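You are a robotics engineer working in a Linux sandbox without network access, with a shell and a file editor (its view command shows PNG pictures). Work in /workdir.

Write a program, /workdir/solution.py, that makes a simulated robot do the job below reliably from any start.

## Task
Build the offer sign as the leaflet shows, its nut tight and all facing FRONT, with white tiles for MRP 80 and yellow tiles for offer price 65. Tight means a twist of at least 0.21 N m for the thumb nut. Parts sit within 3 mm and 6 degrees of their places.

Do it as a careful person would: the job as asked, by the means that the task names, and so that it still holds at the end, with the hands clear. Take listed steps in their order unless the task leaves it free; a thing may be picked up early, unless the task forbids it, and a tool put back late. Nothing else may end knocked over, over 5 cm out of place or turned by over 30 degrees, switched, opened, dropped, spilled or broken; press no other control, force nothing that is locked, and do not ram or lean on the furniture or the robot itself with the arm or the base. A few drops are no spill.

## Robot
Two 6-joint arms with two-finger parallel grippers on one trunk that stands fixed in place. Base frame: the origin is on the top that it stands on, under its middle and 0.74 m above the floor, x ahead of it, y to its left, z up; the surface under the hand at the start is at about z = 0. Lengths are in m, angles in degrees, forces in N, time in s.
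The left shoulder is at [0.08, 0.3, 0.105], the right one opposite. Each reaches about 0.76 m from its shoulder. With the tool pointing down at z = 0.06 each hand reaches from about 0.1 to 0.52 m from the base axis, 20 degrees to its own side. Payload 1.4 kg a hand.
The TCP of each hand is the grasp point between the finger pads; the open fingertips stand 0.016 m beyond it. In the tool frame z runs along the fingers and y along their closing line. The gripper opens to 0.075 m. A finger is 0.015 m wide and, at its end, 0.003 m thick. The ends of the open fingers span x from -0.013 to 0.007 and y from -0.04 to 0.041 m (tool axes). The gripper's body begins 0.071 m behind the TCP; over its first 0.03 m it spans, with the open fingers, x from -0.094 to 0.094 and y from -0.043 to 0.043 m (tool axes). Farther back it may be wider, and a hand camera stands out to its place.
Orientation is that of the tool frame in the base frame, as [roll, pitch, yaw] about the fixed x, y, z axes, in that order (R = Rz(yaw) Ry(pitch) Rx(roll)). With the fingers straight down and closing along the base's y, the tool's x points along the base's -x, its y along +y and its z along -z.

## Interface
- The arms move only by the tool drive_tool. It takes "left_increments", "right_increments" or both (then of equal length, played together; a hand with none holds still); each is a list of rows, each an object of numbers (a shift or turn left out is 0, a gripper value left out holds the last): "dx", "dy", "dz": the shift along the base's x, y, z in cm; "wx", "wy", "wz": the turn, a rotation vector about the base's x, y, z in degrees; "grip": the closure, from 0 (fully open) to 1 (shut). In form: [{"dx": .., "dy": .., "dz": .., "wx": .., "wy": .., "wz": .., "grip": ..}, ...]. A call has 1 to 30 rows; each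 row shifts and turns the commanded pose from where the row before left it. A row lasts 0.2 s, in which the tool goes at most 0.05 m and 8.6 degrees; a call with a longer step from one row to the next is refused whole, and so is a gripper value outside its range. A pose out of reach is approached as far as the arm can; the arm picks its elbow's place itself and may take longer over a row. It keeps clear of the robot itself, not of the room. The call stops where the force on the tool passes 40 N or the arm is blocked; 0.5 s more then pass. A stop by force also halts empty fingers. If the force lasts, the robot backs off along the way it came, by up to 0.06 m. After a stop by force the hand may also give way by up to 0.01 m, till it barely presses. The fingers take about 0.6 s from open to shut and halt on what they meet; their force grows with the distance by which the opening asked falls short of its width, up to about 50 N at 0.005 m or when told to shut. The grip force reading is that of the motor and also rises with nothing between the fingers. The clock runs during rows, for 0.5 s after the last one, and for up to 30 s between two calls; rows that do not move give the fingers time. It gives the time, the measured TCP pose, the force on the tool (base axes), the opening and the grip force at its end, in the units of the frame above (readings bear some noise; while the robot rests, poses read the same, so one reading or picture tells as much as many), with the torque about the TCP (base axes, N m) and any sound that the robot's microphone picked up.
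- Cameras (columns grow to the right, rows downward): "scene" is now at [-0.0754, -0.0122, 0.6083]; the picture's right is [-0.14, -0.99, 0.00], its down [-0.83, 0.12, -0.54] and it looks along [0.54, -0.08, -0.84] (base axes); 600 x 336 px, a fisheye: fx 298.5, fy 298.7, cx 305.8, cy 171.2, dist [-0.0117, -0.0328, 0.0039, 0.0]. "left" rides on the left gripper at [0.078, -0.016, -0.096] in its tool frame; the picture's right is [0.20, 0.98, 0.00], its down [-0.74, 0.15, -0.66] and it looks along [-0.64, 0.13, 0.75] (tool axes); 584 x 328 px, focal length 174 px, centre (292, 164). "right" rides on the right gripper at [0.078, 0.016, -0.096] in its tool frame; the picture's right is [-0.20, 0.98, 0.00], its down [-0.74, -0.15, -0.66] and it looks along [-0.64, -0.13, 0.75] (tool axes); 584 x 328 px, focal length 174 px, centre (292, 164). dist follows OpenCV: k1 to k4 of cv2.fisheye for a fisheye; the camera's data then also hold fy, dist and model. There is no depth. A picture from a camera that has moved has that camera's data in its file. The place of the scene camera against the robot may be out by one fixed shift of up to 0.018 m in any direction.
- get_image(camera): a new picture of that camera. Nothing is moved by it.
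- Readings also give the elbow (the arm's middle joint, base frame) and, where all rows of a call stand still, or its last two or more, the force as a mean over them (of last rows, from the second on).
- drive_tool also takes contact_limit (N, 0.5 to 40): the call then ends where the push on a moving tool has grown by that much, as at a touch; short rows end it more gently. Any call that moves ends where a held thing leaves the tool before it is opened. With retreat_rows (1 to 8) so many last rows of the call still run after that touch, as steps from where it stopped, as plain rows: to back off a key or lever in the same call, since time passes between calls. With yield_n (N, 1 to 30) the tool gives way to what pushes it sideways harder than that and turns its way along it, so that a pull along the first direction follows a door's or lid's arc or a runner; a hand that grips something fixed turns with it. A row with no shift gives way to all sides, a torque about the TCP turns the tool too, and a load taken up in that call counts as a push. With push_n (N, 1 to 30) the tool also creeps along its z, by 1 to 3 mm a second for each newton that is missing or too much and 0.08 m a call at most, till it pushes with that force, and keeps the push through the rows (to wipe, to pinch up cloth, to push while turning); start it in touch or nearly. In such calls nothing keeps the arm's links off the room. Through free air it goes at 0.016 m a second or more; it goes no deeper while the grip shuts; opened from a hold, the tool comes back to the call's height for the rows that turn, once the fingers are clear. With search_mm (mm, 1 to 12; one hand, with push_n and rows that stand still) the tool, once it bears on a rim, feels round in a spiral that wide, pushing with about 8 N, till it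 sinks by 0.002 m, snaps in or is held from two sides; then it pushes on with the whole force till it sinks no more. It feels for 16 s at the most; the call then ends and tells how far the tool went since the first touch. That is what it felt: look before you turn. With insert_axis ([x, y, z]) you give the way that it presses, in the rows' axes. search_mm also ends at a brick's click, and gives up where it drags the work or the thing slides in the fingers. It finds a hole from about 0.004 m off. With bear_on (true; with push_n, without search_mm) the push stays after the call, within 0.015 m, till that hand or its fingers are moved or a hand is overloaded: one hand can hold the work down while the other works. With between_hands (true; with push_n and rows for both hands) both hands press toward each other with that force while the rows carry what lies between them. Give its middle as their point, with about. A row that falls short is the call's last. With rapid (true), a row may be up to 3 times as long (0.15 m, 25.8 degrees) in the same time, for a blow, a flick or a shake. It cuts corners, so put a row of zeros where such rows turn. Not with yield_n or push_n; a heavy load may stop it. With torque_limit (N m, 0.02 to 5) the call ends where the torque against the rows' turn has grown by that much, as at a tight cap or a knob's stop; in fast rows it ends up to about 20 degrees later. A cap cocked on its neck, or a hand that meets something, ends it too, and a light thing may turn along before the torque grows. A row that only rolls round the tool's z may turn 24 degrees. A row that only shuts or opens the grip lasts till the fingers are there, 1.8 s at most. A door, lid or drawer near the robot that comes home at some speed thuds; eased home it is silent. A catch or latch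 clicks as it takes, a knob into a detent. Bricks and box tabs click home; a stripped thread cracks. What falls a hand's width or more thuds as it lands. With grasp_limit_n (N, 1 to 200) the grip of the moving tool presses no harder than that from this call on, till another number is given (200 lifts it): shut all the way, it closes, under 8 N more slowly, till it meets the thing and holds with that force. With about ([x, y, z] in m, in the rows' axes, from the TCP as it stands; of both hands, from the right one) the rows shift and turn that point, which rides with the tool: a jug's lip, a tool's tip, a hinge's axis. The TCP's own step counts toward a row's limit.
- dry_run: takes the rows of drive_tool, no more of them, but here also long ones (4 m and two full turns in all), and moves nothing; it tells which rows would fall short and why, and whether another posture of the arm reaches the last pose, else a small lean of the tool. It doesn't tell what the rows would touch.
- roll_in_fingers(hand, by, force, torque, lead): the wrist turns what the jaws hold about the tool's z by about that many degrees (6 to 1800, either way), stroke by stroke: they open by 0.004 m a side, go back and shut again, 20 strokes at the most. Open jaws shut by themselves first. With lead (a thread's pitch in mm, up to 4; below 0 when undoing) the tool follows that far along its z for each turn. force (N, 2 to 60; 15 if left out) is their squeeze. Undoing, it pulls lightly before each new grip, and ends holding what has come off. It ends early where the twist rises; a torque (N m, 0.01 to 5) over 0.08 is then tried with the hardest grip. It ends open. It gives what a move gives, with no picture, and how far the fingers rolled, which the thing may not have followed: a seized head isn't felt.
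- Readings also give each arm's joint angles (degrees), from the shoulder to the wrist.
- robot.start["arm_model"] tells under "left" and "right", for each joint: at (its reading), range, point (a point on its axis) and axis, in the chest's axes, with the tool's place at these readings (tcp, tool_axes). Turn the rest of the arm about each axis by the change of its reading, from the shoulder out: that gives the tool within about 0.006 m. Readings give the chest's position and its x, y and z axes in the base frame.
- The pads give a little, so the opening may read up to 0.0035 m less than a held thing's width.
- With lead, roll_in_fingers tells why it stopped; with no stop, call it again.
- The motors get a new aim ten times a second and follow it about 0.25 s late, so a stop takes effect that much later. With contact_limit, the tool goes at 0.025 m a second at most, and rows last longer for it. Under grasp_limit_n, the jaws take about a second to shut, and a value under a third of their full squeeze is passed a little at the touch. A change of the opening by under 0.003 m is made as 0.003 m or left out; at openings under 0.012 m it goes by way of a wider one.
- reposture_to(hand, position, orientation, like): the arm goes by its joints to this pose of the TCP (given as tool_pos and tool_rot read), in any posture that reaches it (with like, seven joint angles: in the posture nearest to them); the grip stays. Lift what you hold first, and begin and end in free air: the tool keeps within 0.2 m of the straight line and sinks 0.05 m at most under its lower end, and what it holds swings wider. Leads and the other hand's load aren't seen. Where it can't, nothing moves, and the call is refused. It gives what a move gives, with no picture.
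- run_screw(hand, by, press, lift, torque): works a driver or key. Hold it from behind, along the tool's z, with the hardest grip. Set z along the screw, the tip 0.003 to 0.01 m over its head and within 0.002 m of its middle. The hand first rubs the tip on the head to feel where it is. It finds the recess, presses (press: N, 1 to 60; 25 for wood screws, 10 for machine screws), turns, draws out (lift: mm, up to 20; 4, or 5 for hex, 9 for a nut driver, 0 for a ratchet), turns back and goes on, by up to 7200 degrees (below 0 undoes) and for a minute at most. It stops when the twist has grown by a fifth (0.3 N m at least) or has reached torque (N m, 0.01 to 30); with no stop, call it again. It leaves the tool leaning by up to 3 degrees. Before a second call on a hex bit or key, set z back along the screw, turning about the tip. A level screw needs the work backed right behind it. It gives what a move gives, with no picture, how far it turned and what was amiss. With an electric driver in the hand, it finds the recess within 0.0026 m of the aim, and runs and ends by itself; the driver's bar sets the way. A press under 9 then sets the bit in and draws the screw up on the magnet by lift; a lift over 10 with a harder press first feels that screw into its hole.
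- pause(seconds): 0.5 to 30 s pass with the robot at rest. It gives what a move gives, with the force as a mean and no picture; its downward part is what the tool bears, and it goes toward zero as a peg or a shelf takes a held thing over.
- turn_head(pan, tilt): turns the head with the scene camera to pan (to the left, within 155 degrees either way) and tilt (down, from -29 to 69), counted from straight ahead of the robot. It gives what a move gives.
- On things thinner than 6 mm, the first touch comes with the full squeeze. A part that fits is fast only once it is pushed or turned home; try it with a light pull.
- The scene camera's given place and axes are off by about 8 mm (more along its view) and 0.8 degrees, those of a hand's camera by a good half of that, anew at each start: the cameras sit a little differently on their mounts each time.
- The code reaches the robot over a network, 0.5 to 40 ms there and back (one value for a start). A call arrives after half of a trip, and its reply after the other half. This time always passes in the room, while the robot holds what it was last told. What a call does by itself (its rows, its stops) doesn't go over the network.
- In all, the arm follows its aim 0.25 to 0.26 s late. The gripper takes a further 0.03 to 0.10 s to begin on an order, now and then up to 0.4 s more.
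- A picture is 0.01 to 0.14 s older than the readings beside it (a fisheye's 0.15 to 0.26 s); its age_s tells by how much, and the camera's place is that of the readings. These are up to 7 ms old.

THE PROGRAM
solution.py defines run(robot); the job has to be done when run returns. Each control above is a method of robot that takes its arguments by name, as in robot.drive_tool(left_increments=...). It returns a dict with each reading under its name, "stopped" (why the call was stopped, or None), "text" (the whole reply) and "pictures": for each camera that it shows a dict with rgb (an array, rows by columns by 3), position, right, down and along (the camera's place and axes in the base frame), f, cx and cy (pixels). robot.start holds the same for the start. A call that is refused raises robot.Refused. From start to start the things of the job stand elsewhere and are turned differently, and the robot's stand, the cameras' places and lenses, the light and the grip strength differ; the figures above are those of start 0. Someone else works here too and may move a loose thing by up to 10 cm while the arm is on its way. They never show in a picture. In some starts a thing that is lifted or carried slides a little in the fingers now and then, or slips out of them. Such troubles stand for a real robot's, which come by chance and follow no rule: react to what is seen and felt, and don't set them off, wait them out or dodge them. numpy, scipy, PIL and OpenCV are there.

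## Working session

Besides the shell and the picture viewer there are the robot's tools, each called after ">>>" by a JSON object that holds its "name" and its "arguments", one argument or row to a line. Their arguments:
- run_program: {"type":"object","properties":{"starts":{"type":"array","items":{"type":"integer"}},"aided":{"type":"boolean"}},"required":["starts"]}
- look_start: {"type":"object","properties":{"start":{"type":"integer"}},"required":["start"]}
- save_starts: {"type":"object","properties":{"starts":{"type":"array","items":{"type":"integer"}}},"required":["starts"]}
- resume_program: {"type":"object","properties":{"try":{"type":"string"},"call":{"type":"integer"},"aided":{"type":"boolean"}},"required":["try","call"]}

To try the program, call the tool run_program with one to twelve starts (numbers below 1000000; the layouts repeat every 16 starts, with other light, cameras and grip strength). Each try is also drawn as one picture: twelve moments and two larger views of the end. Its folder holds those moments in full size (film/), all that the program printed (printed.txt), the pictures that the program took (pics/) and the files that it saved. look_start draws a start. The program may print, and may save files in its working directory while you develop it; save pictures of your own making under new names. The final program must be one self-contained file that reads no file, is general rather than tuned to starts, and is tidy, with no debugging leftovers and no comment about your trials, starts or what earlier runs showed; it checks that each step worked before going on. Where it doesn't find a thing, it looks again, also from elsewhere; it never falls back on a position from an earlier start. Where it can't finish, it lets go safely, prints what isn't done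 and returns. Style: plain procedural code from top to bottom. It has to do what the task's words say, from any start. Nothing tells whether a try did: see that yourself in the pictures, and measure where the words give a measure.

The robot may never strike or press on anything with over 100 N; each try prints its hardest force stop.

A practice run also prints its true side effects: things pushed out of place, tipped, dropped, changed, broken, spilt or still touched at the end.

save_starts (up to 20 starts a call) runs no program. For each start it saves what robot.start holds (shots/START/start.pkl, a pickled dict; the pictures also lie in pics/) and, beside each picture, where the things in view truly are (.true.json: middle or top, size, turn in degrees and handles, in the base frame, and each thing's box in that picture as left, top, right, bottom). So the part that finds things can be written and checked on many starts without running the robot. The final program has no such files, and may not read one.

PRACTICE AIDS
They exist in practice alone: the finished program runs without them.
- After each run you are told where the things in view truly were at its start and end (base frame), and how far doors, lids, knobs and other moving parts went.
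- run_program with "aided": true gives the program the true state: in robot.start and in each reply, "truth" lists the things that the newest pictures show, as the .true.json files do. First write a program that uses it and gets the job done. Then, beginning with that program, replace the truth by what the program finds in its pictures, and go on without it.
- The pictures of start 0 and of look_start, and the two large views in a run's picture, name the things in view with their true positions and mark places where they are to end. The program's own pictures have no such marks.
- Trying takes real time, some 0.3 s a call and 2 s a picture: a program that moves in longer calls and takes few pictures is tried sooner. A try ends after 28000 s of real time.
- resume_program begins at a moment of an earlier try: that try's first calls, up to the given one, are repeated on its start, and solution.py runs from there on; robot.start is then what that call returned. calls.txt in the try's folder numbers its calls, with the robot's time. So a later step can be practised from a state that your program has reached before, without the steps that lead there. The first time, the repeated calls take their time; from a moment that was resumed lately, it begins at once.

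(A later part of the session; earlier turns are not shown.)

>>> {"name": "run_program", "arguments": {
  "starts": [3,4,5,6,7,8,9,10,11,14,15,17],
  "aided": true
}}

```text
start 3: the program ran to its end; ended at 1312 s after 737 calls; force stops 0; side effects: none; picture: runs/027_start3/film.png
truly, at the start (base frame, m): sign foot middle [0.165, -0.127, 0.068], turned -155.0 degrees; sign column middle [0.211, 0.199, 0.035], turned -171.0 degrees; price rail middle [0.363, -0.17, 0.017], turned -60.0 degrees; zero tile middle [0.19, -0.29, 0.037], turned -90.0 degrees; five tile middle [0.26, -0.29, 0.037], turned -90.0 degrees; six tile middle [0.26, -0.34, 0.037], turned -90.0 degrees; header board middle [0.285, 0.125, 0.071], turned 0.0 degrees; thumb nut middle [0.204, 0.059, 0.008], turned 94.0 degrees; flush block carton middle [0.399, 0.36, 0.035], turned -88.0 degrees; rose soap carton middle [0.321, 0.36, 0.043], turned -93.0 degrees; flush block carton middle [0.399, 0.455, 0.035], turned -92.0 degrees; moth ball carton middle [0.243, 0.36, 0.037], turned -89.0 degrees; seven tile middle [0.26, -0.39, 0.037], turned -90.0 degrees; rose soap carton middle [0.321, 0.455, 0.043], turned -88.0 degrees; leaflet middle [0.569, -0.156, 0.133], turned -89.0 degrees; three tile middle [0.19, -0.34, 0.037], turned -90.0 degrees
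truly, at the end (base frame, m): sign foot middle [0.14, -0.063, 0.068], turned 138.0 degrees; sign column middle [0.211, 0.199, 0.035], turned -171.0 degrees; price rail middle [0.363, -0.17, 0.017], turned -60.0 degrees; zero tile middle [0.19, -0.29, 0.037], turned -90.0 degrees; eight tile middle [0.19, -0.39, 0.037], turned -90.0 degrees; five tile middle [0.26, -0.29, 0.037], turned -90.0 degrees; six tile middle [0.26, -0.34, 0.037], turned -90.0 degrees; header board middle [0.285, 0.125, 0.071], turned 0.0 degrees; thumb nut middle [0.204, 0.059, 0.008], turned 94.0 degrees; rose soap carton middle [0.321, 0.455, 0.043], turned -88.0 degrees; seven tile middle [0.26, -0.39, 0.037], turned -90.0 degrees; flush block carton middle [0.399, 0.455, 0.035], turned -92.0 degrees; rose soap carton middle [0.321, 0.36, 0.043], turned -93.0 degrees; moth ball carton middle [0.243, 0.455, 0.037], turned -93.0 degrees; flush block carton middle [0.399, 0.36, 0.035], turned -88.0 degrees; moth ball carton middle [0.243, 0.36, 0.037], turned -89.0 degrees
Setback: the foot stays short of its place
Setback: the foot stays short of its place
Setback: the foot stays short of its place
Setback: the foot stays short of its place
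Setback: the foot stays short of its place
Not done: mount failed

start 4: the program ran to its end; ended at 1424 s after 842 calls; force stops 0; side effects: none; picture: runs/027_start4/film.png
truly, at the start (base frame, m): sign foot middle [0.25, -0.135, 0.068], turned 134.0 degrees; sign column middle [0.51, 0.203, 0.035], turned -158.0 degrees; price rail middle [0.474, -0.071, 0.017], turned 72.0 degrees; zero tile middle [0.29, -0.29, 0.037], turned -90.0 degrees; eight tile middle [0.29, -0.39, 0.037], turned -90.0 degrees; five tile middle [0.36, -0.29, 0.037], turned -90.0 degrees; six tile middle [0.36, -0.34, 0.037], turned -90.0 degrees; header board middle [0.385, 0.125, 0.071], turned 0.0 degrees; thumb nut middle [0.323, 0.01, 0.008], turned 81.0 degrees; rose soap carton middle [0.421, 0.36, 0.043], turned -93.0 degrees; moth ball carton middle [0.343, 0.36, 0.037], turned -89.0 degrees; seven tile middle [0.36, -0.39, 0.037], turned -90.0 degrees; three tile middle [0.29, -0.34, 0.037], turned -90.0 degrees; flush block carton middle [0.499, 0.36, 0.035], turned -88.0 degrees; air freshener carton middle [0.265, 0.36, 0.039], turned -86.0 degrees; rose soap carton middle [0.421, 0.455, 0.043], turned -88.0 degrees
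truly, at the end (base frame, m): sign foot middle [0.108, -0.059, 0.068], turned -142.0 degrees; sign column middle [0.109, -0.06, 0.051], turned 151.0 degrees; price rail middle [0.108, -0.059, 0.103], turned -142.0 degrees; zero tile middle [0.29, -0.29, 0.037], turned -90.0 degrees; eight tile middle [0.29, -0.39, 0.037], turned -90.0 degrees; five tile middle [0.36, -0.29, 0.037], turned -90.0 degrees; six tile middle [0.36, -0.34, 0.037], turned -90.0 degrees; header board middle [0.385, 0.125, 0.071], turned 0.0 degrees; thumb nut middle [0.108, -0.059, 0.135], turned 121.0 degrees; moth ball carton middle [0.343, 0.455, 0.037], turned -93.0 degrees; rose soap carton middle [0.421, 0.455, 0.043], turned -88.0 degrees; air freshener carton middle [0.265, 0.455, 0.039], turned -89.0 degrees; moth ball carton middle [0.343, 0.36, 0.037], turned -89.0 degrees; rose soap carton middle [0.421, 0.36, 0.043], turned -93.0 degrees; air freshener carton middle [0.265, 0.36, 0.039], turned -86.0 degrees; flush block carton middle [0.499, 0.455, 0.035], turned -92.0 degrees
Setback: the foot stays short of its place
Setback: the foot stays short of its place
Setback: the foot stays short of its place
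Setback: the foot stays short of its place
Setback: the right arm finds no clear way
Setback: the right arm finds no clear way
Setback: the right arm finds no clear way
Setback: the right arm finds no clear way
Setback: the right arm finds no clear way
Not done: tighten_nut failed

start 5: the program ran to its end; ended at 1481 s after 865 calls; force stops 0; side effects: none; picture: runs/027_start5/film.png
truly, at the start (base frame, m): sign foot middle [0.349, -0.065, 0.068], turned 176.0 degrees; sign column middle [0.349, 0.051, 0.035], turned 30.0 degrees; price rail middle [0.142, -0.099, 0.017], turned 107.0 degrees; zero tile middle [0.24, -0.19, 0.037], turned -90.0 degrees; eight tile middle [0.24, -0.29, 0.037], turned -90.0 degrees; five tile middle [0.31, -0.19, 0.037], turned -90.0 degrees; six tile middle [0.31, -0.24, 0.037], turned -90.0 degrees; header board middle [0.335, 0.222, 0.071], turned 0.0 degrees; thumb nut middle [0.244, 0.073, 0.008], turned 46.0 degrees; seven tile middle [0.31, -0.29, 0.037], turned -90.0 degrees; three tile middle [0.24, -0.24, 0.037], turned -90.0 degrees; rose soap carton middle [0.371, 0.46, 0.043], turned -93.0 degrees; flush block carton middle [0.449, 0.46, 0.035], turned -88.0 degrees; moth ball carton middle [0.293, 0.46, 0.037], turned -89.0 degrees; air freshener carton middle [0.215, 0.46, 0.039], turned -86.0 degrees; rose soap carton middle [0.371, 0.555, 0.043], turned -88.0 degrees
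truly, at the end (base frame, m): sign foot middle [0.168, -0.048, 0.068], turned -129.0 degrees; sign column middle [0.168, -0.048, 0.051], turned 51.0 degrees; price rail middle [0.168, -0.049, 0.103], turned -129.0 degrees; zero tile middle [0.201, -0.009, 0.135], turned -129.0 degrees; eight tile middle [0.227, 0.024, 0.135], turned -129.0 degrees; five tile middle [0.108, -0.122, 0.135], turned -129.0 degrees; six tile middle [0.135, -0.089, 0.135], turned -129.0 degrees; header board middle [0.168, -0.049, 0.169], turned -129.0 degrees; thumb nut middle [0.168, -0.048, 0.128], turned 26.0 degrees; rose soap carton middle [0.371, 0.46, 0.043], turned -93.0 degrees; moth ball carton middle [0.293, 0.46, 0.037], turned -89.0 degrees; rose soap carton middle [0.371, 0.555, 0.043], turned -88.0 degrees; moth ball carton middle [0.293, 0.555, 0.037], turned -93.0 degrees; air freshener carton middle [0.215, 0.46, 0.039], turned -86.0 degrees; flush block carton middle [0.449, 0.46, 0.035], turned -88.0 degrees; oats carton middle [0.345, -0.575, 0.02], turned -87.0 degrees
truly, parts that move: brown carton left top flap turns from 90 (shut) to 0 (open) degrees: 0 at the start, 0 to 0 on the way, 0 at the end
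Setback: the foot stays short of its place
Setback: the foot stays short of its place

start 6: the program ran to its end; ended at 19 s after 7 calls; force stops 0; side effects: none; picture: runs/027_start6/film.png
truly, at the start (base frame, m): sign foot middle [0.286, 0.032, 0.068], turned -171.0 degrees; sign column middle [0.382, 0.36, 0.035], turned 127.0 degrees; price rail middle [0.283, -0.069, 0.017], turned -180.0 degrees; zero tile middle [0.19, -0.14, 0.037], turned -90.0 degrees; eight tile middle [0.19, -0.24, 0.037], turned -90.0 degrees; five tile middle [0.26, -0.14, 0.037], turned -90.0 degrees; six tile middle [0.26, -0.19, 0.037], turned -90.0 degrees; header board middle [0.285, 0.278, 0.071], turned 0.0 degrees; thumb nut middle [0.232, 0.19, 0.008], turned -90.0 degrees; seven tile middle [0.26, -0.24, 0.037], turned -90.0 degrees; flush block carton middle [0.399, 0.51, 0.035], turned -88.0 degrees; rose soap carton middle [0.321, 0.51, 0.043], turned -93.0 degrees; three tile middle [0.19, -0.19, 0.037], turned -90.0 degrees; oats carton middle [0.295, -0.525, 0.02], turned -87.0 degrees; moth ball carton middle [0.243, 0.51, 0.037], turned -89.0 degrees; salt carton middle [0.195, -0.525, 0.018], turned -94.0 degrees
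truly, at the end (base frame, m): sign foot middle [0.286, 0.032, 0.068], turned -171.0 degrees; sign column middle [0.382, 0.36, 0.035], turned 127.0 degrees; price rail middle [0.283, -0.069, 0.017], turned -180.0 degrees; zero tile middle [0.19, -0.14, 0.037], turned -90.0 degrees; eight tile middle [0.19, -0.24, 0.037], turned -90.0 degrees; five tile middle [0.26, -0.14, 0.037], turned -90.0 degrees; six tile middle [0.26, -0.19, 0.037], turned -90.0 degrees; header board middle [0.285, 0.278, 0.071], turned 0.0 degrees; thumb nut middle [0.232, 0.19, 0.008], turned -90.0 degrees; oats carton middle [0.295, -0.525, 0.02], turned -87.0 degrees; salt carton middle [0.195, -0.525, 0.018], turned -94.0 degrees; rose soap carton middle [0.321, 0.51, 0.043], turned -93.0 degrees; flush block carton middle [0.399, 0.51, 0.035], turned -88.0 degrees; seven tile middle [0.26, -0.24, 0.037], turned -90.0 degrees; moth ball carton middle [0.243, 0.51, 0.037], turned -89.0 degrees; rose soap carton middle [0.321, 0.605, 0.043], turned -88.0 degrees
Setback: the left arm finds no clear way
Setback: a pose is out of reach
Setback: a pose is out of reach
Setback: a pose is out of reach
Setback: a pose is out of reach
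Not done: survey failed

start 7: the program ran to its end; ended at 17 s after 6 calls; force stops 0; side effects: none; picture: runs/027_start7/film.png
truly, at the start (base frame, m): sign foot middle [0.166, 0.052, 0.068], turned 90.0 degrees; sign column middle [0.382, -0.04, 0.035], turned -171.0 degrees; price rail middle [0.438, 0.038, 0.017], turned 92.0 degrees; zero tile middle [0.19, -0.14, 0.037], turned -90.0 degrees; eight tile middle [0.19, -0.24, 0.037], turned -90.0 degrees; five tile middle [0.26, -0.14, 0.037], turned -90.0 degrees; six tile middle [0.26, -0.19, 0.037], turned -90.0 degrees; header board middle [0.285, 0.278, 0.071], turned 0.0 degrees; thumb nut middle [0.287, 0.078, 0.008], turned -7.0 degrees; seven tile middle [0.26, -0.24, 0.037], turned -90.0 degrees; flush block carton middle [0.399, 0.51, 0.035], turned -88.0 degrees; rose soap carton middle [0.321, 0.51, 0.043], turned -93.0 degrees; three tile middle [0.19, -0.19, 0.037], turned -90.0 degrees; oats carton middle [0.295, -0.525, 0.02], turned -87.0 degrees; moth ball carton middle [0.243, 0.51, 0.037], turned -89.0 degrees; leaflet middle [0.571, -0.059, 0.133], turned -90.0 degrees
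truly, at the end (base frame, m): sign foot middle [0.166, 0.052, 0.068], turned 90.0 degrees; sign column middle [0.382, -0.04, 0.035], turned -171.0 degrees; price rail middle [0.438, 0.038, 0.017], turned 92.0 degrees; zero tile middle [0.19, -0.14, 0.037], turned -90.0 degrees; eight tile middle [0.19, -0.24, 0.037], turned -90.0 degrees; five tile middle [0.26, -0.14, 0.037], turned -90.0 degrees; six tile middle [0.26, -0.19, 0.037], turned -90.0 degrees; header board middle [0.285, 0.278, 0.071], turned 0.0 degrees; thumb nut middle [0.287, 0.078, 0.008], turned -7.0 degrees; oats carton middle [0.295, -0.525, 0.02], turned -87.0 degrees; rose soap carton middle [0.321, 0.51, 0.043], turned -93.0 degrees; salt carton middle [0.195, -0.525, 0.018], turned -94.0 degrees; flush block carton middle [0.399, 0.51, 0.035], turned -88.0 degrees; moth ball carton middle [0.243, 0.51, 0.037], turned -89.0 degrees; rose soap carton middle [0.321, 0.605, 0.043], turned -88.0 degrees; seven tile middle [0.26, -0.24, 0.037], turned -90.0 degrees
Setback: the left arm finds no clear way
Setback: the left arm finds no clear way
Setback: the left arm finds no clear way
Setback: the left arm finds no clear way
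Setback: the left arm finds no clear way
Not done: survey failed

start 8: the program ran to its end; ended at 1306 s after 825 calls; force stops 0; side effects: none; picture: runs/027_start8/film.png
truly, at the start (base frame, m): sign foot middle [0.283, 0.006, 0.068], turned 3.0 degrees; sign column middle [0.216, 0.131, 0.035], turned -20.0 degrees; price rail middle [0.465, -0.017, 0.017], turned 83.0 degrees; zero tile middle [0.29, -0.19, 0.037], turned -90.0 degrees; eight tile middle [0.29, -0.29, 0.037], turned -90.0 degrees; five tile middle [0.36, -0.19, 0.037], turned -90.0 degrees; six tile middle [0.36, -0.24, 0.037], turned -90.0 degrees; header board middle [0.385, 0.222, 0.071], turned 0.0 degrees; thumb nut middle [0.365, 0.159, 0.008], turned 111.0 degrees; seven tile middle [0.36, -0.29, 0.037], turned -90.0 degrees; three tile middle [0.29, -0.24, 0.037], turned -90.0 degrees; rose soap carton middle [0.421, 0.46, 0.043], turned -93.0 degrees; moth ball carton middle [0.343, 0.46, 0.037], turned -89.0 degrees; flush block carton middle [0.499, 0.46, 0.035], turned -88.0 degrees; air freshener carton middle [0.265, 0.46, 0.039], turned -86.0 degrees; rose soap carton middle [0.421, 0.555, 0.043], turned -88.0 degrees
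truly, at the end (base frame, m): sign foot middle [0.158, 0.065, 0.068], turned -37.0 degrees; sign column middle [0.158, 0.066, 0.051], turned 101.0 degrees; price rail middle [0.159, 0.066, 0.103], turned -37.0 degrees; zero tile middle [0.117, 0.096, 0.135], turned -37.0 degrees; eight tile middle [0.083, 0.122, 0.135], turned -36.0 degrees; five tile middle [0.234, 0.01, 0.135], turned -37.0 degrees; six tile middle [0.2, 0.035, 0.135], turned -37.0 degrees; header board middle [0.159, 0.066, 0.169], turned -37.0 degrees; thumb nut middle [0.158, 0.065, 0.128], turned 135.0 degrees; moth ball carton middle [0.343, 0.46, 0.037], turned -89.0 degrees; air freshener carton middle [0.265, 0.46, 0.039], turned -86.0 degrees; rose soap carton middle [0.421, 0.46, 0.043], turned -93.0 degrees; moth ball carton middle [0.343, 0.555, 0.037], turned -93.0 degrees; air freshener carton middle [0.265, 0.555, 0.039], turned -89.0 degrees; rose soap carton middle [0.421, 0.555, 0.043], turned -88.0 degrees; flush block carton middle [0.499, 0.46, 0.035], turned -88.0 degrees
truly, parts that move: brown carton left wall turns from 90 (shut) to 0 (open) degrees: 2 at the start, 2 to 2 on the way, 2 at the end; brown carton left top flap turns from 90 (shut) to 0 (open) degrees: 0 at the start, 0 to 0 on the way, 0 at the end
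Setback: something has been moved
Setback: the foot stays short of its place
Setback: the left arm finds no clear way
Setback: the left arm finds no clear way

start 9: the program ran to its end; ended at 1273 s after 780 calls; force stops 0; side effects: none; picture: runs/027_start9/film.png
truly, at the start (base frame, m): sign foot middle [0.42, -0.021, 0.068], turned 177.0 degrees; sign column middle [0.1, -0.022, 0.035], turned -21.0 degrees; price rail middle [0.399, -0.281, 0.017], turned -91.0 degrees; zero tile middle [0.24, -0.29, 0.037], turned -90.0 degrees; five tile middle [0.31, -0.29, 0.037], turned -90.0 degrees; six tile middle [0.31, -0.34, 0.037], turned -90.0 degrees; header board middle [0.335, 0.125, 0.071], turned 0.0 degrees; thumb nut middle [0.261, -0.011, 0.008], turned 91.0 degrees; rose soap carton middle [0.371, 0.36, 0.043], turned -93.0 degrees; flush block carton middle [0.449, 0.36, 0.035], turned -88.0 degrees; moth ball carton middle [0.293, 0.36, 0.037], turned -89.0 degrees; seven tile middle [0.31, -0.39, 0.037], turned -90.0 degrees; rose soap carton middle [0.371, 0.455, 0.043], turned -88.0 degrees; three tile middle [0.24, -0.34, 0.037], turned -90.0 degrees; flush block carton middle [0.449, 0.455, 0.035], turned -92.0 degrees; moth ball carton middle [0.293, 0.455, 0.037], turned -93.0 degrees
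truly, at the end (base frame, m): sign foot middle [0.216, -0.081, 0.068], turned -121.0 degrees; sign column middle [0.215, -0.08, 0.051], turned -52.0 degrees; price rail middle [0.215, -0.081, 0.103], turned -121.0 degrees; zero tile middle [0.243, -0.037, 0.135], turned -122.0 degrees; eight tile middle [0.265, 0.0, 0.135], turned -122.0 degrees; five tile middle [0.167, -0.161, 0.135], turned -121.0 degrees; six tile middle [0.188, -0.126, 0.135], turned -121.0 degrees; header board middle [0.216, -0.081, 0.169], turned -121.0 degrees; thumb nut middle [0.216, -0.081, 0.128], turned -101.0 degrees; seven tile middle [0.31, -0.39, 0.037], turned -90.0 degrees; rose soap carton middle [0.371, 0.455, 0.043], turned -88.0 degrees; moth ball carton middle [0.293, 0.455, 0.037], turned -93.0 degrees; rose soap carton middle [0.371, 0.36, 0.043], turned -93.0 degrees; moth ball carton middle [0.293, 0.36, 0.037], turned -89.0 degrees; three tile middle [0.24, -0.34, 0.037], turned -90.0 degrees; flush block carton middle [0.449, 0.455, 0.035], turned -92.0 degrees
Setback: the foot stays short of its place

start 10: the program ran to its end; ended at 572 s after 239 calls; force stops 0; side effects: none; picture: runs/027_start10/film.png
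truly, at the start (base frame, m): sign foot middle [0.254, -0.202, 0.068], turned -12.0 degrees; sign column middle [0.163, -0.331, 0.035], turned 130.0 degrees; price rail middle [0.453, -0.243, 0.017], turned -86.0 degrees; zero tile middle [0.29, -0.34, 0.037], turned -90.0 degrees; eight tile middle [0.29, -0.44, 0.037], turned -90.0 degrees; five tile middle [0.36, -0.34, 0.037], turned -90.0 degrees; six tile middle [0.36, -0.39, 0.037], turned -90.0 degrees; header board middle [0.385, 0.075, 0.071], turned 0.0 degrees; thumb nut middle [0.246, -0.022, 0.008], turned 82.0 degrees; rose soap carton middle [0.421, 0.31, 0.043], turned -93.0 degrees; moth ball carton middle [0.343, 0.31, 0.037], turned -89.0 degrees; flush block carton middle [0.499, 0.31, 0.035], turned -88.0 degrees; rose soap carton middle [0.421, 0.405, 0.043], turned -88.0 degrees; moth ball carton middle [0.343, 0.405, 0.037], turned -93.0 degrees; air freshener carton middle [0.265, 0.31, 0.039], turned -86.0 degrees; three tile middle [0.29, -0.39, 0.037], turned -90.0 degrees
truly, at the end (base frame, m): sign foot middle [0.248, -0.176, 0.068], turned 3.0 degrees; sign column middle [0.146, -0.284, 0.012], turned 85.0 degrees; price rail middle [0.453, -0.243, 0.017], turned -86.0 degrees; zero tile middle [0.29, -0.34, 0.037], turned -90.0 degrees; eight tile middle [0.29, -0.44, 0.037], turned -90.0 degrees; five tile middle [0.36, -0.34, 0.037], turned -90.0 degrees; six tile middle [0.36, -0.39, 0.037], turned -90.0 degrees; header board middle [0.385, 0.075, 0.071], turned 0.0 degrees; thumb nut middle [0.246, -0.022, 0.008], turned 82.0 degrees; flush block carton middle [0.499, 0.405, 0.035], turned -92.0 degrees; rose soap carton middle [0.421, 0.405, 0.043], turned -88.0 degrees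; flush block carton middle [0.499, 0.31, 0.035], turned -88.0 degrees; rose soap carton middle [0.421, 0.31, 0.043], turned -93.0 degrees; moth ball carton middle [0.343, 0.405, 0.037], turned -93.0 degrees; moth ball carton middle [0.343, 0.31, 0.037], turned -89.0 degrees; air freshener carton middle [0.265, 0.405, 0.039], turned -89.0 degrees
Setback: the right arm stopped: the column slipped out
Setback: the column is nowhere to be seen
Setback: the column is nowhere to be seen
Setback: the column is nowhere to be seen
Setback: the column is nowhere to be seen
Not done: mount failed

start 11: the program ran to its end; ended at 990 s after 622 calls; force stops 0; side effects: none; picture: runs/027_start11/film.png
truly, at the start (base frame, m): sign foot middle [0.32, -0.145, 0.068], turned 82.0 degrees; sign column middle [0.181, -0.178, 0.035], turned -78.0 degrees; price rail middle [0.441, -0.243, 0.017], turned 99.0 degrees; zero tile middle [0.29, -0.34, 0.037], turned -90.0 degrees; eight tile middle [0.29, -0.44, 0.037], turned -90.0 degrees; five tile middle [0.36, -0.34, 0.037], turned -90.0 degrees; six tile middle [0.36, -0.39, 0.037], turned -90.0 degrees; header board middle [0.385, 0.075, 0.071], turned 0.0 degrees; thumb nut middle [0.244, -0.018, 0.008], turned 56.0 degrees; rose soap carton middle [0.421, 0.31, 0.043], turned -93.0 degrees; moth ball carton middle [0.343, 0.31, 0.037], turned -89.0 degrees; flush block carton middle [0.499, 0.31, 0.035], turned -88.0 degrees; rose soap carton middle [0.421, 0.405, 0.043], turned -88.0 degrees; moth ball carton middle [0.343, 0.405, 0.037], turned -93.0 degrees; air freshener carton middle [0.265, 0.31, 0.039], turned -86.0 degrees; three tile middle [0.29, -0.39, 0.037], turned -90.0 degrees
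truly, at the end (base frame, m): sign foot middle [0.287, -0.163, 0.068], turned 77.0 degrees; sign column middle [0.287, -0.164, 0.051], turned -47.0 degrees; price rail middle [0.286, -0.163, 0.103], turned 76.0 degrees; zero tile middle [0.274, -0.214, 0.135], turned 76.0 degrees; eight tile middle [0.264, -0.255, 0.135], turned 76.0 degrees; five tile middle [0.309, -0.072, 0.135], turned 76.0 degrees; six tile middle [0.298, -0.113, 0.135], turned 76.0 degrees; header board middle [0.286, -0.164, 0.169], turned 76.0 degrees; thumb nut middle [0.287, -0.163, 0.128], turned 12.0 degrees; moth ball carton middle [0.343, 0.405, 0.037], turned -93.0 degrees; rose soap carton middle [0.421, 0.405, 0.043], turned -88.0 degrees; air freshener carton middle [0.265, 0.405, 0.039], turned -89.0 degrees; seven tile middle [0.36, -0.44, 0.037], turned -90.0 degrees; three tile middle [0.29, -0.39, 0.037], turned -90.0 degrees; moth ball carton middle [0.343, 0.31, 0.037], turned -89.0 degrees; rose soap carton middle [0.421, 0.31, 0.043], turned -93.0 degrees
Setback: the right arm stopped: out of reach
Setback: the right arm stopped: stopped in row 6 (right hand): the held thing left the tool; the commanded pose is now the measured one

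start 14: the program ran to its end; ended at 1018 s after 577 calls; force stops 0; side effects: none; picture: runs/027_start14/film.png
truly, at the start (base frame, m): sign foot middle [0.342, -0.166, 0.068], turned 14.0 degrees; sign column middle [0.25, -0.051, 0.035], turned 130.0 degrees; price rail middle [0.176, -0.196, 0.017], turned -94.0 degrees; zero tile middle [0.29, -0.29, 0.037], turned -90.0 degrees; eight tile middle [0.29, -0.39, 0.037], turned -90.0 degrees; five tile middle [0.36, -0.29, 0.037], turned -90.0 degrees; six tile middle [0.36, -0.34, 0.037], turned -90.0 degrees; header board middle [0.385, 0.125, 0.071], turned 0.0 degrees; thumb nut middle [0.319, 0.024, 0.008], turned -134.0 degrees; rose soap carton middle [0.421, 0.36, 0.043], turned -93.0 degrees; moth ball carton middle [0.343, 0.36, 0.037], turned -89.0 degrees; seven tile middle [0.36, -0.39, 0.037], turned -90.0 degrees; three tile middle [0.29, -0.34, 0.037], turned -90.0 degrees; flush block carton middle [0.499, 0.36, 0.035], turned -88.0 degrees; air freshener carton middle [0.265, 0.36, 0.039], turned -86.0 degrees; rose soap carton middle [0.421, 0.455, 0.043], turned -88.0 degrees
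truly, at the end (base frame, m): sign foot middle [0.193, -0.089, 0.068], turned -63.0 degrees; sign column middle [0.194, -0.09, 0.051], turned -20.0 degrees; price rail middle [0.193, -0.089, 0.103], turned -64.0 degrees; zero tile middle [0.17, -0.043, 0.135], turned -64.0 degrees; eight tile middle [0.151, -0.005, 0.135], turned -63.0 degrees; five tile middle [0.234, -0.173, 0.135], turned -63.0 degrees; six tile middle [0.215, -0.135, 0.135], turned -64.0 degrees; header board middle [0.193, -0.09, 0.169], turned -63.0 degrees; thumb nut middle [0.193, -0.089, 0.128], turned -135.0 degrees; moth ball carton middle [0.343, 0.455, 0.037], turned -93.0 degrees; rose soap carton middle [0.421, 0.455, 0.043], turned -88.0 degrees; air freshener carton middle [0.265, 0.455, 0.039], turned -89.0 degrees; seven tile middle [0.36, -0.39, 0.037], turned -90.0 degrees; moth ball carton middle [0.343, 0.36, 0.037], turned -89.0 degrees; rose soap carton middle [0.421, 0.36, 0.043], turned -93.0 degrees; air freshener carton middle [0.265, 0.36, 0.039], turned -86.0 degrees

start 15: the program ran to its end; ended at 195 s after 113 calls; force stops 0; side effects: none; picture: runs/027_start15/film.png
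truly, at the start (base frame, m): sign foot middle [0.279, -0.18, 0.068], turned -78.0 degrees; sign column middle [0.238, 0.014, 0.035], turned 146.0 degrees; price rail middle [0.433, -0.106, 0.017], turned 99.0 degrees; zero tile middle [0.29, -0.34, 0.037], turned -90.0 degrees; eight tile middle [0.29, -0.44, 0.037], turned -90.0 degrees; five tile middle [0.36, -0.34, 0.037], turned -90.0 degrees; six tile middle [0.36, -0.39, 0.037], turned -90.0 degrees; header board middle [0.385, 0.075, 0.071], turned 0.0 degrees; thumb nut middle [0.332, -0.022, 0.008], turned 7.0 degrees; rose soap carton middle [0.421, 0.31, 0.043], turned -93.0 degrees; moth ball carton middle [0.343, 0.31, 0.037], turned -89.0 degrees; flush block carton middle [0.499, 0.31, 0.035], turned -88.0 degrees; rose soap carton middle [0.421, 0.405, 0.043], turned -88.0 degrees; moth ball carton middle [0.343, 0.405, 0.037], turned -93.0 degrees; air freshener carton middle [0.265, 0.31, 0.039], turned -86.0 degrees; three tile middle [0.29, -0.39, 0.037], turned -90.0 degrees
truly, at the end (base frame, m): sign foot middle [0.235, -0.108, 0.068], turned -51.0 degrees; sign column middle [0.238, 0.014, 0.035], turned 146.0 degrees; price rail middle [0.433, -0.106, 0.017], turned 99.0 degrees; zero tile middle [0.29, -0.34, 0.037], turned -90.0 degrees; eight tile middle [0.29, -0.44, 0.037], turned -90.0 degrees; five tile middle [0.36, -0.34, 0.037], turned -90.0 degrees; six tile middle [0.36, -0.39, 0.037], turned -90.0 degrees; header board middle [0.385, 0.075, 0.071], turned 0.0 degrees; thumb nut middle [0.332, -0.022, 0.008], turned 7.0 degrees; air freshener carton middle [0.265, 0.31, 0.039], turned -86.0 degrees; moth ball carton middle [0.343, 0.405, 0.037], turned -93.0 degrees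; air freshener carton middle [0.265, 0.405, 0.039], turned -89.0 degrees; rose soap carton middle [0.421, 0.405, 0.043], turned -88.0 degrees; moth ball carton middle [0.343, 0.31, 0.037], turned -89.0 degrees; rose soap carton middle [0.421, 0.31, 0.043], turned -93.0 degrees; flush block carton middle [0.499, 0.405, 0.035], turned -92.0 degrees
Setback: the column doesn't show where it was
Setback: the column doesn't show where it was
Setback: the column doesn't show where it was
Setback: the column doesn't show where it was
Setback: the column doesn't show where it was
Not done: mount failed

start 17: the program ran to its end; ended at 1024 s after 647 calls; force stops 0; side effects: none; picture: runs/027_start17/film.png
truly, at the start (base frame, m): sign foot middle [0.305, -0.068, 0.068], turned -108.0 degrees; sign column middle [0.139, 0.004, 0.035], turned -60.0 degrees; price rail middle [0.415, -0.065, 0.017], turned -89.0 degrees; zero tile middle [0.24, -0.24, 0.037], turned -90.0 degrees; eight tile middle [0.24, -0.34, 0.037], turned -90.0 degrees; five tile middle [0.31, -0.24, 0.037], turned -90.0 degrees; six tile middle [0.31, -0.29, 0.037], turned -90.0 degrees; header board middle [0.335, 0.175, 0.071], turned 0.0 degrees; thumb nut middle [0.187, 0.066, 0.008], turned 92.0 degrees; seven tile middle [0.31, -0.34, 0.037], turned -90.0 degrees; rose soap carton middle [0.371, 0.41, 0.043], turned -93.0 degrees; flush block carton middle [0.449, 0.41, 0.035], turned -88.0 degrees; moth ball carton middle [0.293, 0.41, 0.037], turned -89.0 degrees; three tile middle [0.24, -0.29, 0.037], turned -90.0 degrees; rose soap carton middle [0.371, 0.505, 0.043], turned -88.0 degrees; flush block carton middle [0.449, 0.505, 0.035], turned -92.0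 degrees
truly, at the end (base frame, m): sign foot middle [0.169, -0.053, 0.068], turned -127.0 degrees; sign column middle [0.168, -0.053, 0.051], turned -105.0 degrees; price rail middle [0.169, -0.053, 0.103], turned -127.0 degrees; zero tile middle [0.201, -0.012, 0.135], turned -127.0 degrees; eight tile middle [0.227, 0.021, 0.135], turned -127.0 degrees; five tile middle [0.112, -0.127, 0.135], turned -128.0 degrees; six tile middle [0.138, -0.094, 0.135], turned -128.0 degrees; header board middle [0.169, -0.053, 0.169], turned -128.0 degrees; thumb nut middle [0.169, -0.053, 0.128], turned 23.0 degrees; rose soap carton middle [0.371, 0.505, 0.043], turned -88.0 degrees; rose soap carton middle [0.371, 0.41, 0.043], turned -93.0 degrees; moth ball carton middle [0.293, 0.505, 0.037], turned -93.0 degrees; moth ball carton middle [0.293, 0.41, 0.037], turned -89.0 degrees; seven tile middle [0.31, -0.34, 0.037], turned -90.0 degrees; flush block carton middle [0.449, 0.505, 0.035], turned -92.0 degrees; flush block carton middle [0.449, 0.41, 0.035], turned -88.0 degrees
```

```bash
cd /workdir; ls; ls src dev; wc -l src/*; cat build.py; cat dev/hook.py; cat dev/n.sh
```

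```text
build.py
dev
pics
runs
shots
solution.py
src
start0
v
dev:
B12.pkl
B8.pkl
B8b.pkl
L8.pkl
ba.py
c1.py
c2.py
c3.py
c4.py
cal.py
calib.py
common.py
digits.pkl
e1.py
e2.py
ed.py
f1.py
f2.py
f3.py
f4.py
f5.py
f6.py
f7.py
f8.py
geo.py
hook.py
k1.py
k2.py
k3.py
k4.py
k5.py
kin.py
kin0.py
lg.py
mont.py
mot0.py
mounts.pkl
n.sh
s1.py
s2.py
s3.py
src_w3
t1.py
t10.py
t11.py
t12.py
t13.py
t14.py
t15.py
t16.py
t2.py
t3.py
t4.py
t5.py
t6.py
t7.py
t8.py
t9.py
tr.py
util.py
vw.py
x1.py
x2.py
x3.py
x3lib.py
x4.py
x5.py
x6.py
x6lib.py
x7.py
x8.py
x_replay.py
x_weigh.py
y1.py
y2.py
zv.py

src:
a_math.py
b_arm.py
c_parts.py
d_hand.py
e_pic.py
f_filter.py
g_fit.py
h_find.py
i_move.py
j_plan.py
k_seek.py
l_hold.py
m_site.py
n_build.py
    86 src/a_math.py
   101 src/b_arm.py
   152 src/c_parts.py
    39 src/d_hand.py
   127 src/e_pic.py
   170 src/f_filter.py
   152 src/g_fit.py
   134 src/h_find.py
   116 src/i_move.py
   194 src/j_plan.py
   164 src/k_seek.py
   212 src/l_hold.py
   177 src/m_site.py
   375 src/n_build.py
  2199 total
import sys,glob,re
# usage: build.py [extra dev files...]   concatenates src modules (+ dev files) into solution.py
def strip(t): return re.sub(r'^from (?:[a-z]_\w+|util|hook) import \*\n','',t,flags=re.M)
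parts=[strip(open(f).read()).strip('\n') for f in sorted(glob.glob('/workdir/src/[a-z]_*.py'))+sys.argv[1:]]
open('/workdir/solution.py','w').write('\n\n\n'.join(parts)+'\n')
# ---- development logging
import pickle, copy, time
np.set_printoptions(precision=2,suppress=True,linewidth=200)
TN={'sign foot':'foot','price rail':'rail','sign column':'column','thumb nut':'nut','header board':'header'}
for _k,_n in enumerate(['zero','three','eight','five','six','seven']): TN[_n+' tile']='tile %d'%_k
U=np.array([1e3,1e3,1e3,57.3,57.3,57.3])
def truth_poses(truth):
    out={}
    for t in truth or []:
        if t['name'] in TN:
            c=t['centre']; out[TN[t['name']]]=shift(c[0],c[1],c[2]-t['size'][2]/2)@turn(2,t['yaw']*DEG)
    return out
def freeze(s):
    st=copy.copy(s); st.robot=None; st.clutter=None; st.reading={a:b for a,b in st.reading.items() if a!='pictures'}
    st.things={a:SimpleNamespace(**{**vars(b),'model':None}) for a,b in st.things.items()}
    return pickle.dumps(st)
SPY=[None]
class Spy:
    def __init__(self,robot):
        self.robot=robot; self.start=robot.start; self.Refused=robot.Refused; self.n=0; self.s=None; self.truth={}; self.log=open('log.pkl','wb'); self.notes=open('notes.txt','w'); SPY[0]=self; self.t0=time.time()
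    def __getattr__(self,name):
        def call(**k):
            state=freeze(self.s) if name=='get_image' and self.s is not None else None
            r=getattr(self.robot,name)(**k); self.n+=1
            self.truth.update(truth_poses(r.get('truth')))
            rr=dict(r)
            if rr.get('pictures'): rr['pictures']={c:{**p,'rgb':cv2.imencode('.png',p['rgb'])[1]} for c,p in rr['pictures'].items()}
            pickle.dump(dict(n=self.n,name=name,args=k,reply=rr,state=state),self.log); self.log.flush()
            return r
        return call
def fitline(fits): return ' '.join(f"{n.replace('tile ','t')[:4]}:{f.share:.2f}{'' if fits_well(f) else '!'}" for n,f in fits.items() if f is not None)
def err(s,name):
    T=SPY[0] and SPY[0].truth.get(name)
    if T is None or name not in s.things: return None
    P=pose_of(s,name); return np.r_[(P[:3,3]-T[:3,3])*1e3,wrap(yaw_of(P)-yaw_of(T))/DEG*(name not in ROUND)].round(1)
def short(s,h):
    r=s.reading; return f"F={np.array(r.get(h+'_mean force',r[h+'_wrist_force'])).round(1)} T={r[h+'_ft_torque']} w={r[h+'_width']*1e3:.1f}"
def note(*a):
    out=[]
    if SPY[0] is None and not __import__('os').environ.get('V'): return
    for x in a:
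        if isinstance(x,SimpleNamespace) and hasattr(x,'fits'): out.append('   look '+x.camera[:5]+' '+fitline(x.fits))
        elif isinstance(x,SimpleNamespace) and hasattr(x,'arms'):
            if len(a)>1 and isinstance(a[1],str) and a[1] in PARTS: out.append(f'err {err(x,a[1])}')
            if len(a)>1 and isinstance(a[1],str) and a[1] in HANDS: out.append(short(x,a[1]))
        elif isinstance(x,np.ndarray) and x.shape==(6,): out.append(str((x*U).round(1)))
        elif isinstance(x,np.ndarray) and x.shape==(4,4): out.append(str((to_twist(x)*U).round(1)))
        elif isinstance(x,float): out.append(f'{x:.3g}')
        else: out.append(str(x))
    p=SPY[0]
    if p is None: print(*out)
    else: print(f'#{p.n} {time.time()-p.t0:.0f}s',*out,file=p.notes,flush=True)
def checkpoint(s,label):
    open(f'ck_{label}.pkl','wb').write(pickle.dumps((freeze(s),s.robot.n,s.robot.truth))); note('CHECKPOINT',label)
def thaw(data):
    s=pickle.loads(data)
    for t in s.things.values(): t.model=MODELS.get(t.kind)
    if np.ndim(s.heights): s.clutter=2*CELL*(ndimage.distance_transform_edt(s.heights[...,None]<=np.arange(60)*2*CELL)-0.5)
    return s
def restore(robot,run,label):
    import glob
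    data,n,truth=pickle.load(open(glob.glob(f'/workdir/runs/{run}/ck_{label}.pkl')[0],'rb'))
    s=thaw(data); s.robot=Spy(robot); s.robot.n=n; s.robot.truth=truth; s.robot.s=s
    return s
def dev_state(robot):
    robot=Spy(robot); s=new_state(robot); robot.s=s; return s
#!/bin/bash
# n.sh run start [from to]
f=$(ls -d /workdir/runs/0*$1_start$2)/notes.txt
if [ -z "$3" ]; then grep -v "look\|found\|read tile\|CHECK\|slid\|stroke [a-z]* -75 0.[01]" $f | sed 's/  */ /g' | cut -c1-150
else awk -v a=$3 -v b=$4 '{n=substr($1,2)+0; if(n>=a&&n<=b)print}' $f | sed 's/  */ /g' | cut -c1-170; fi
```

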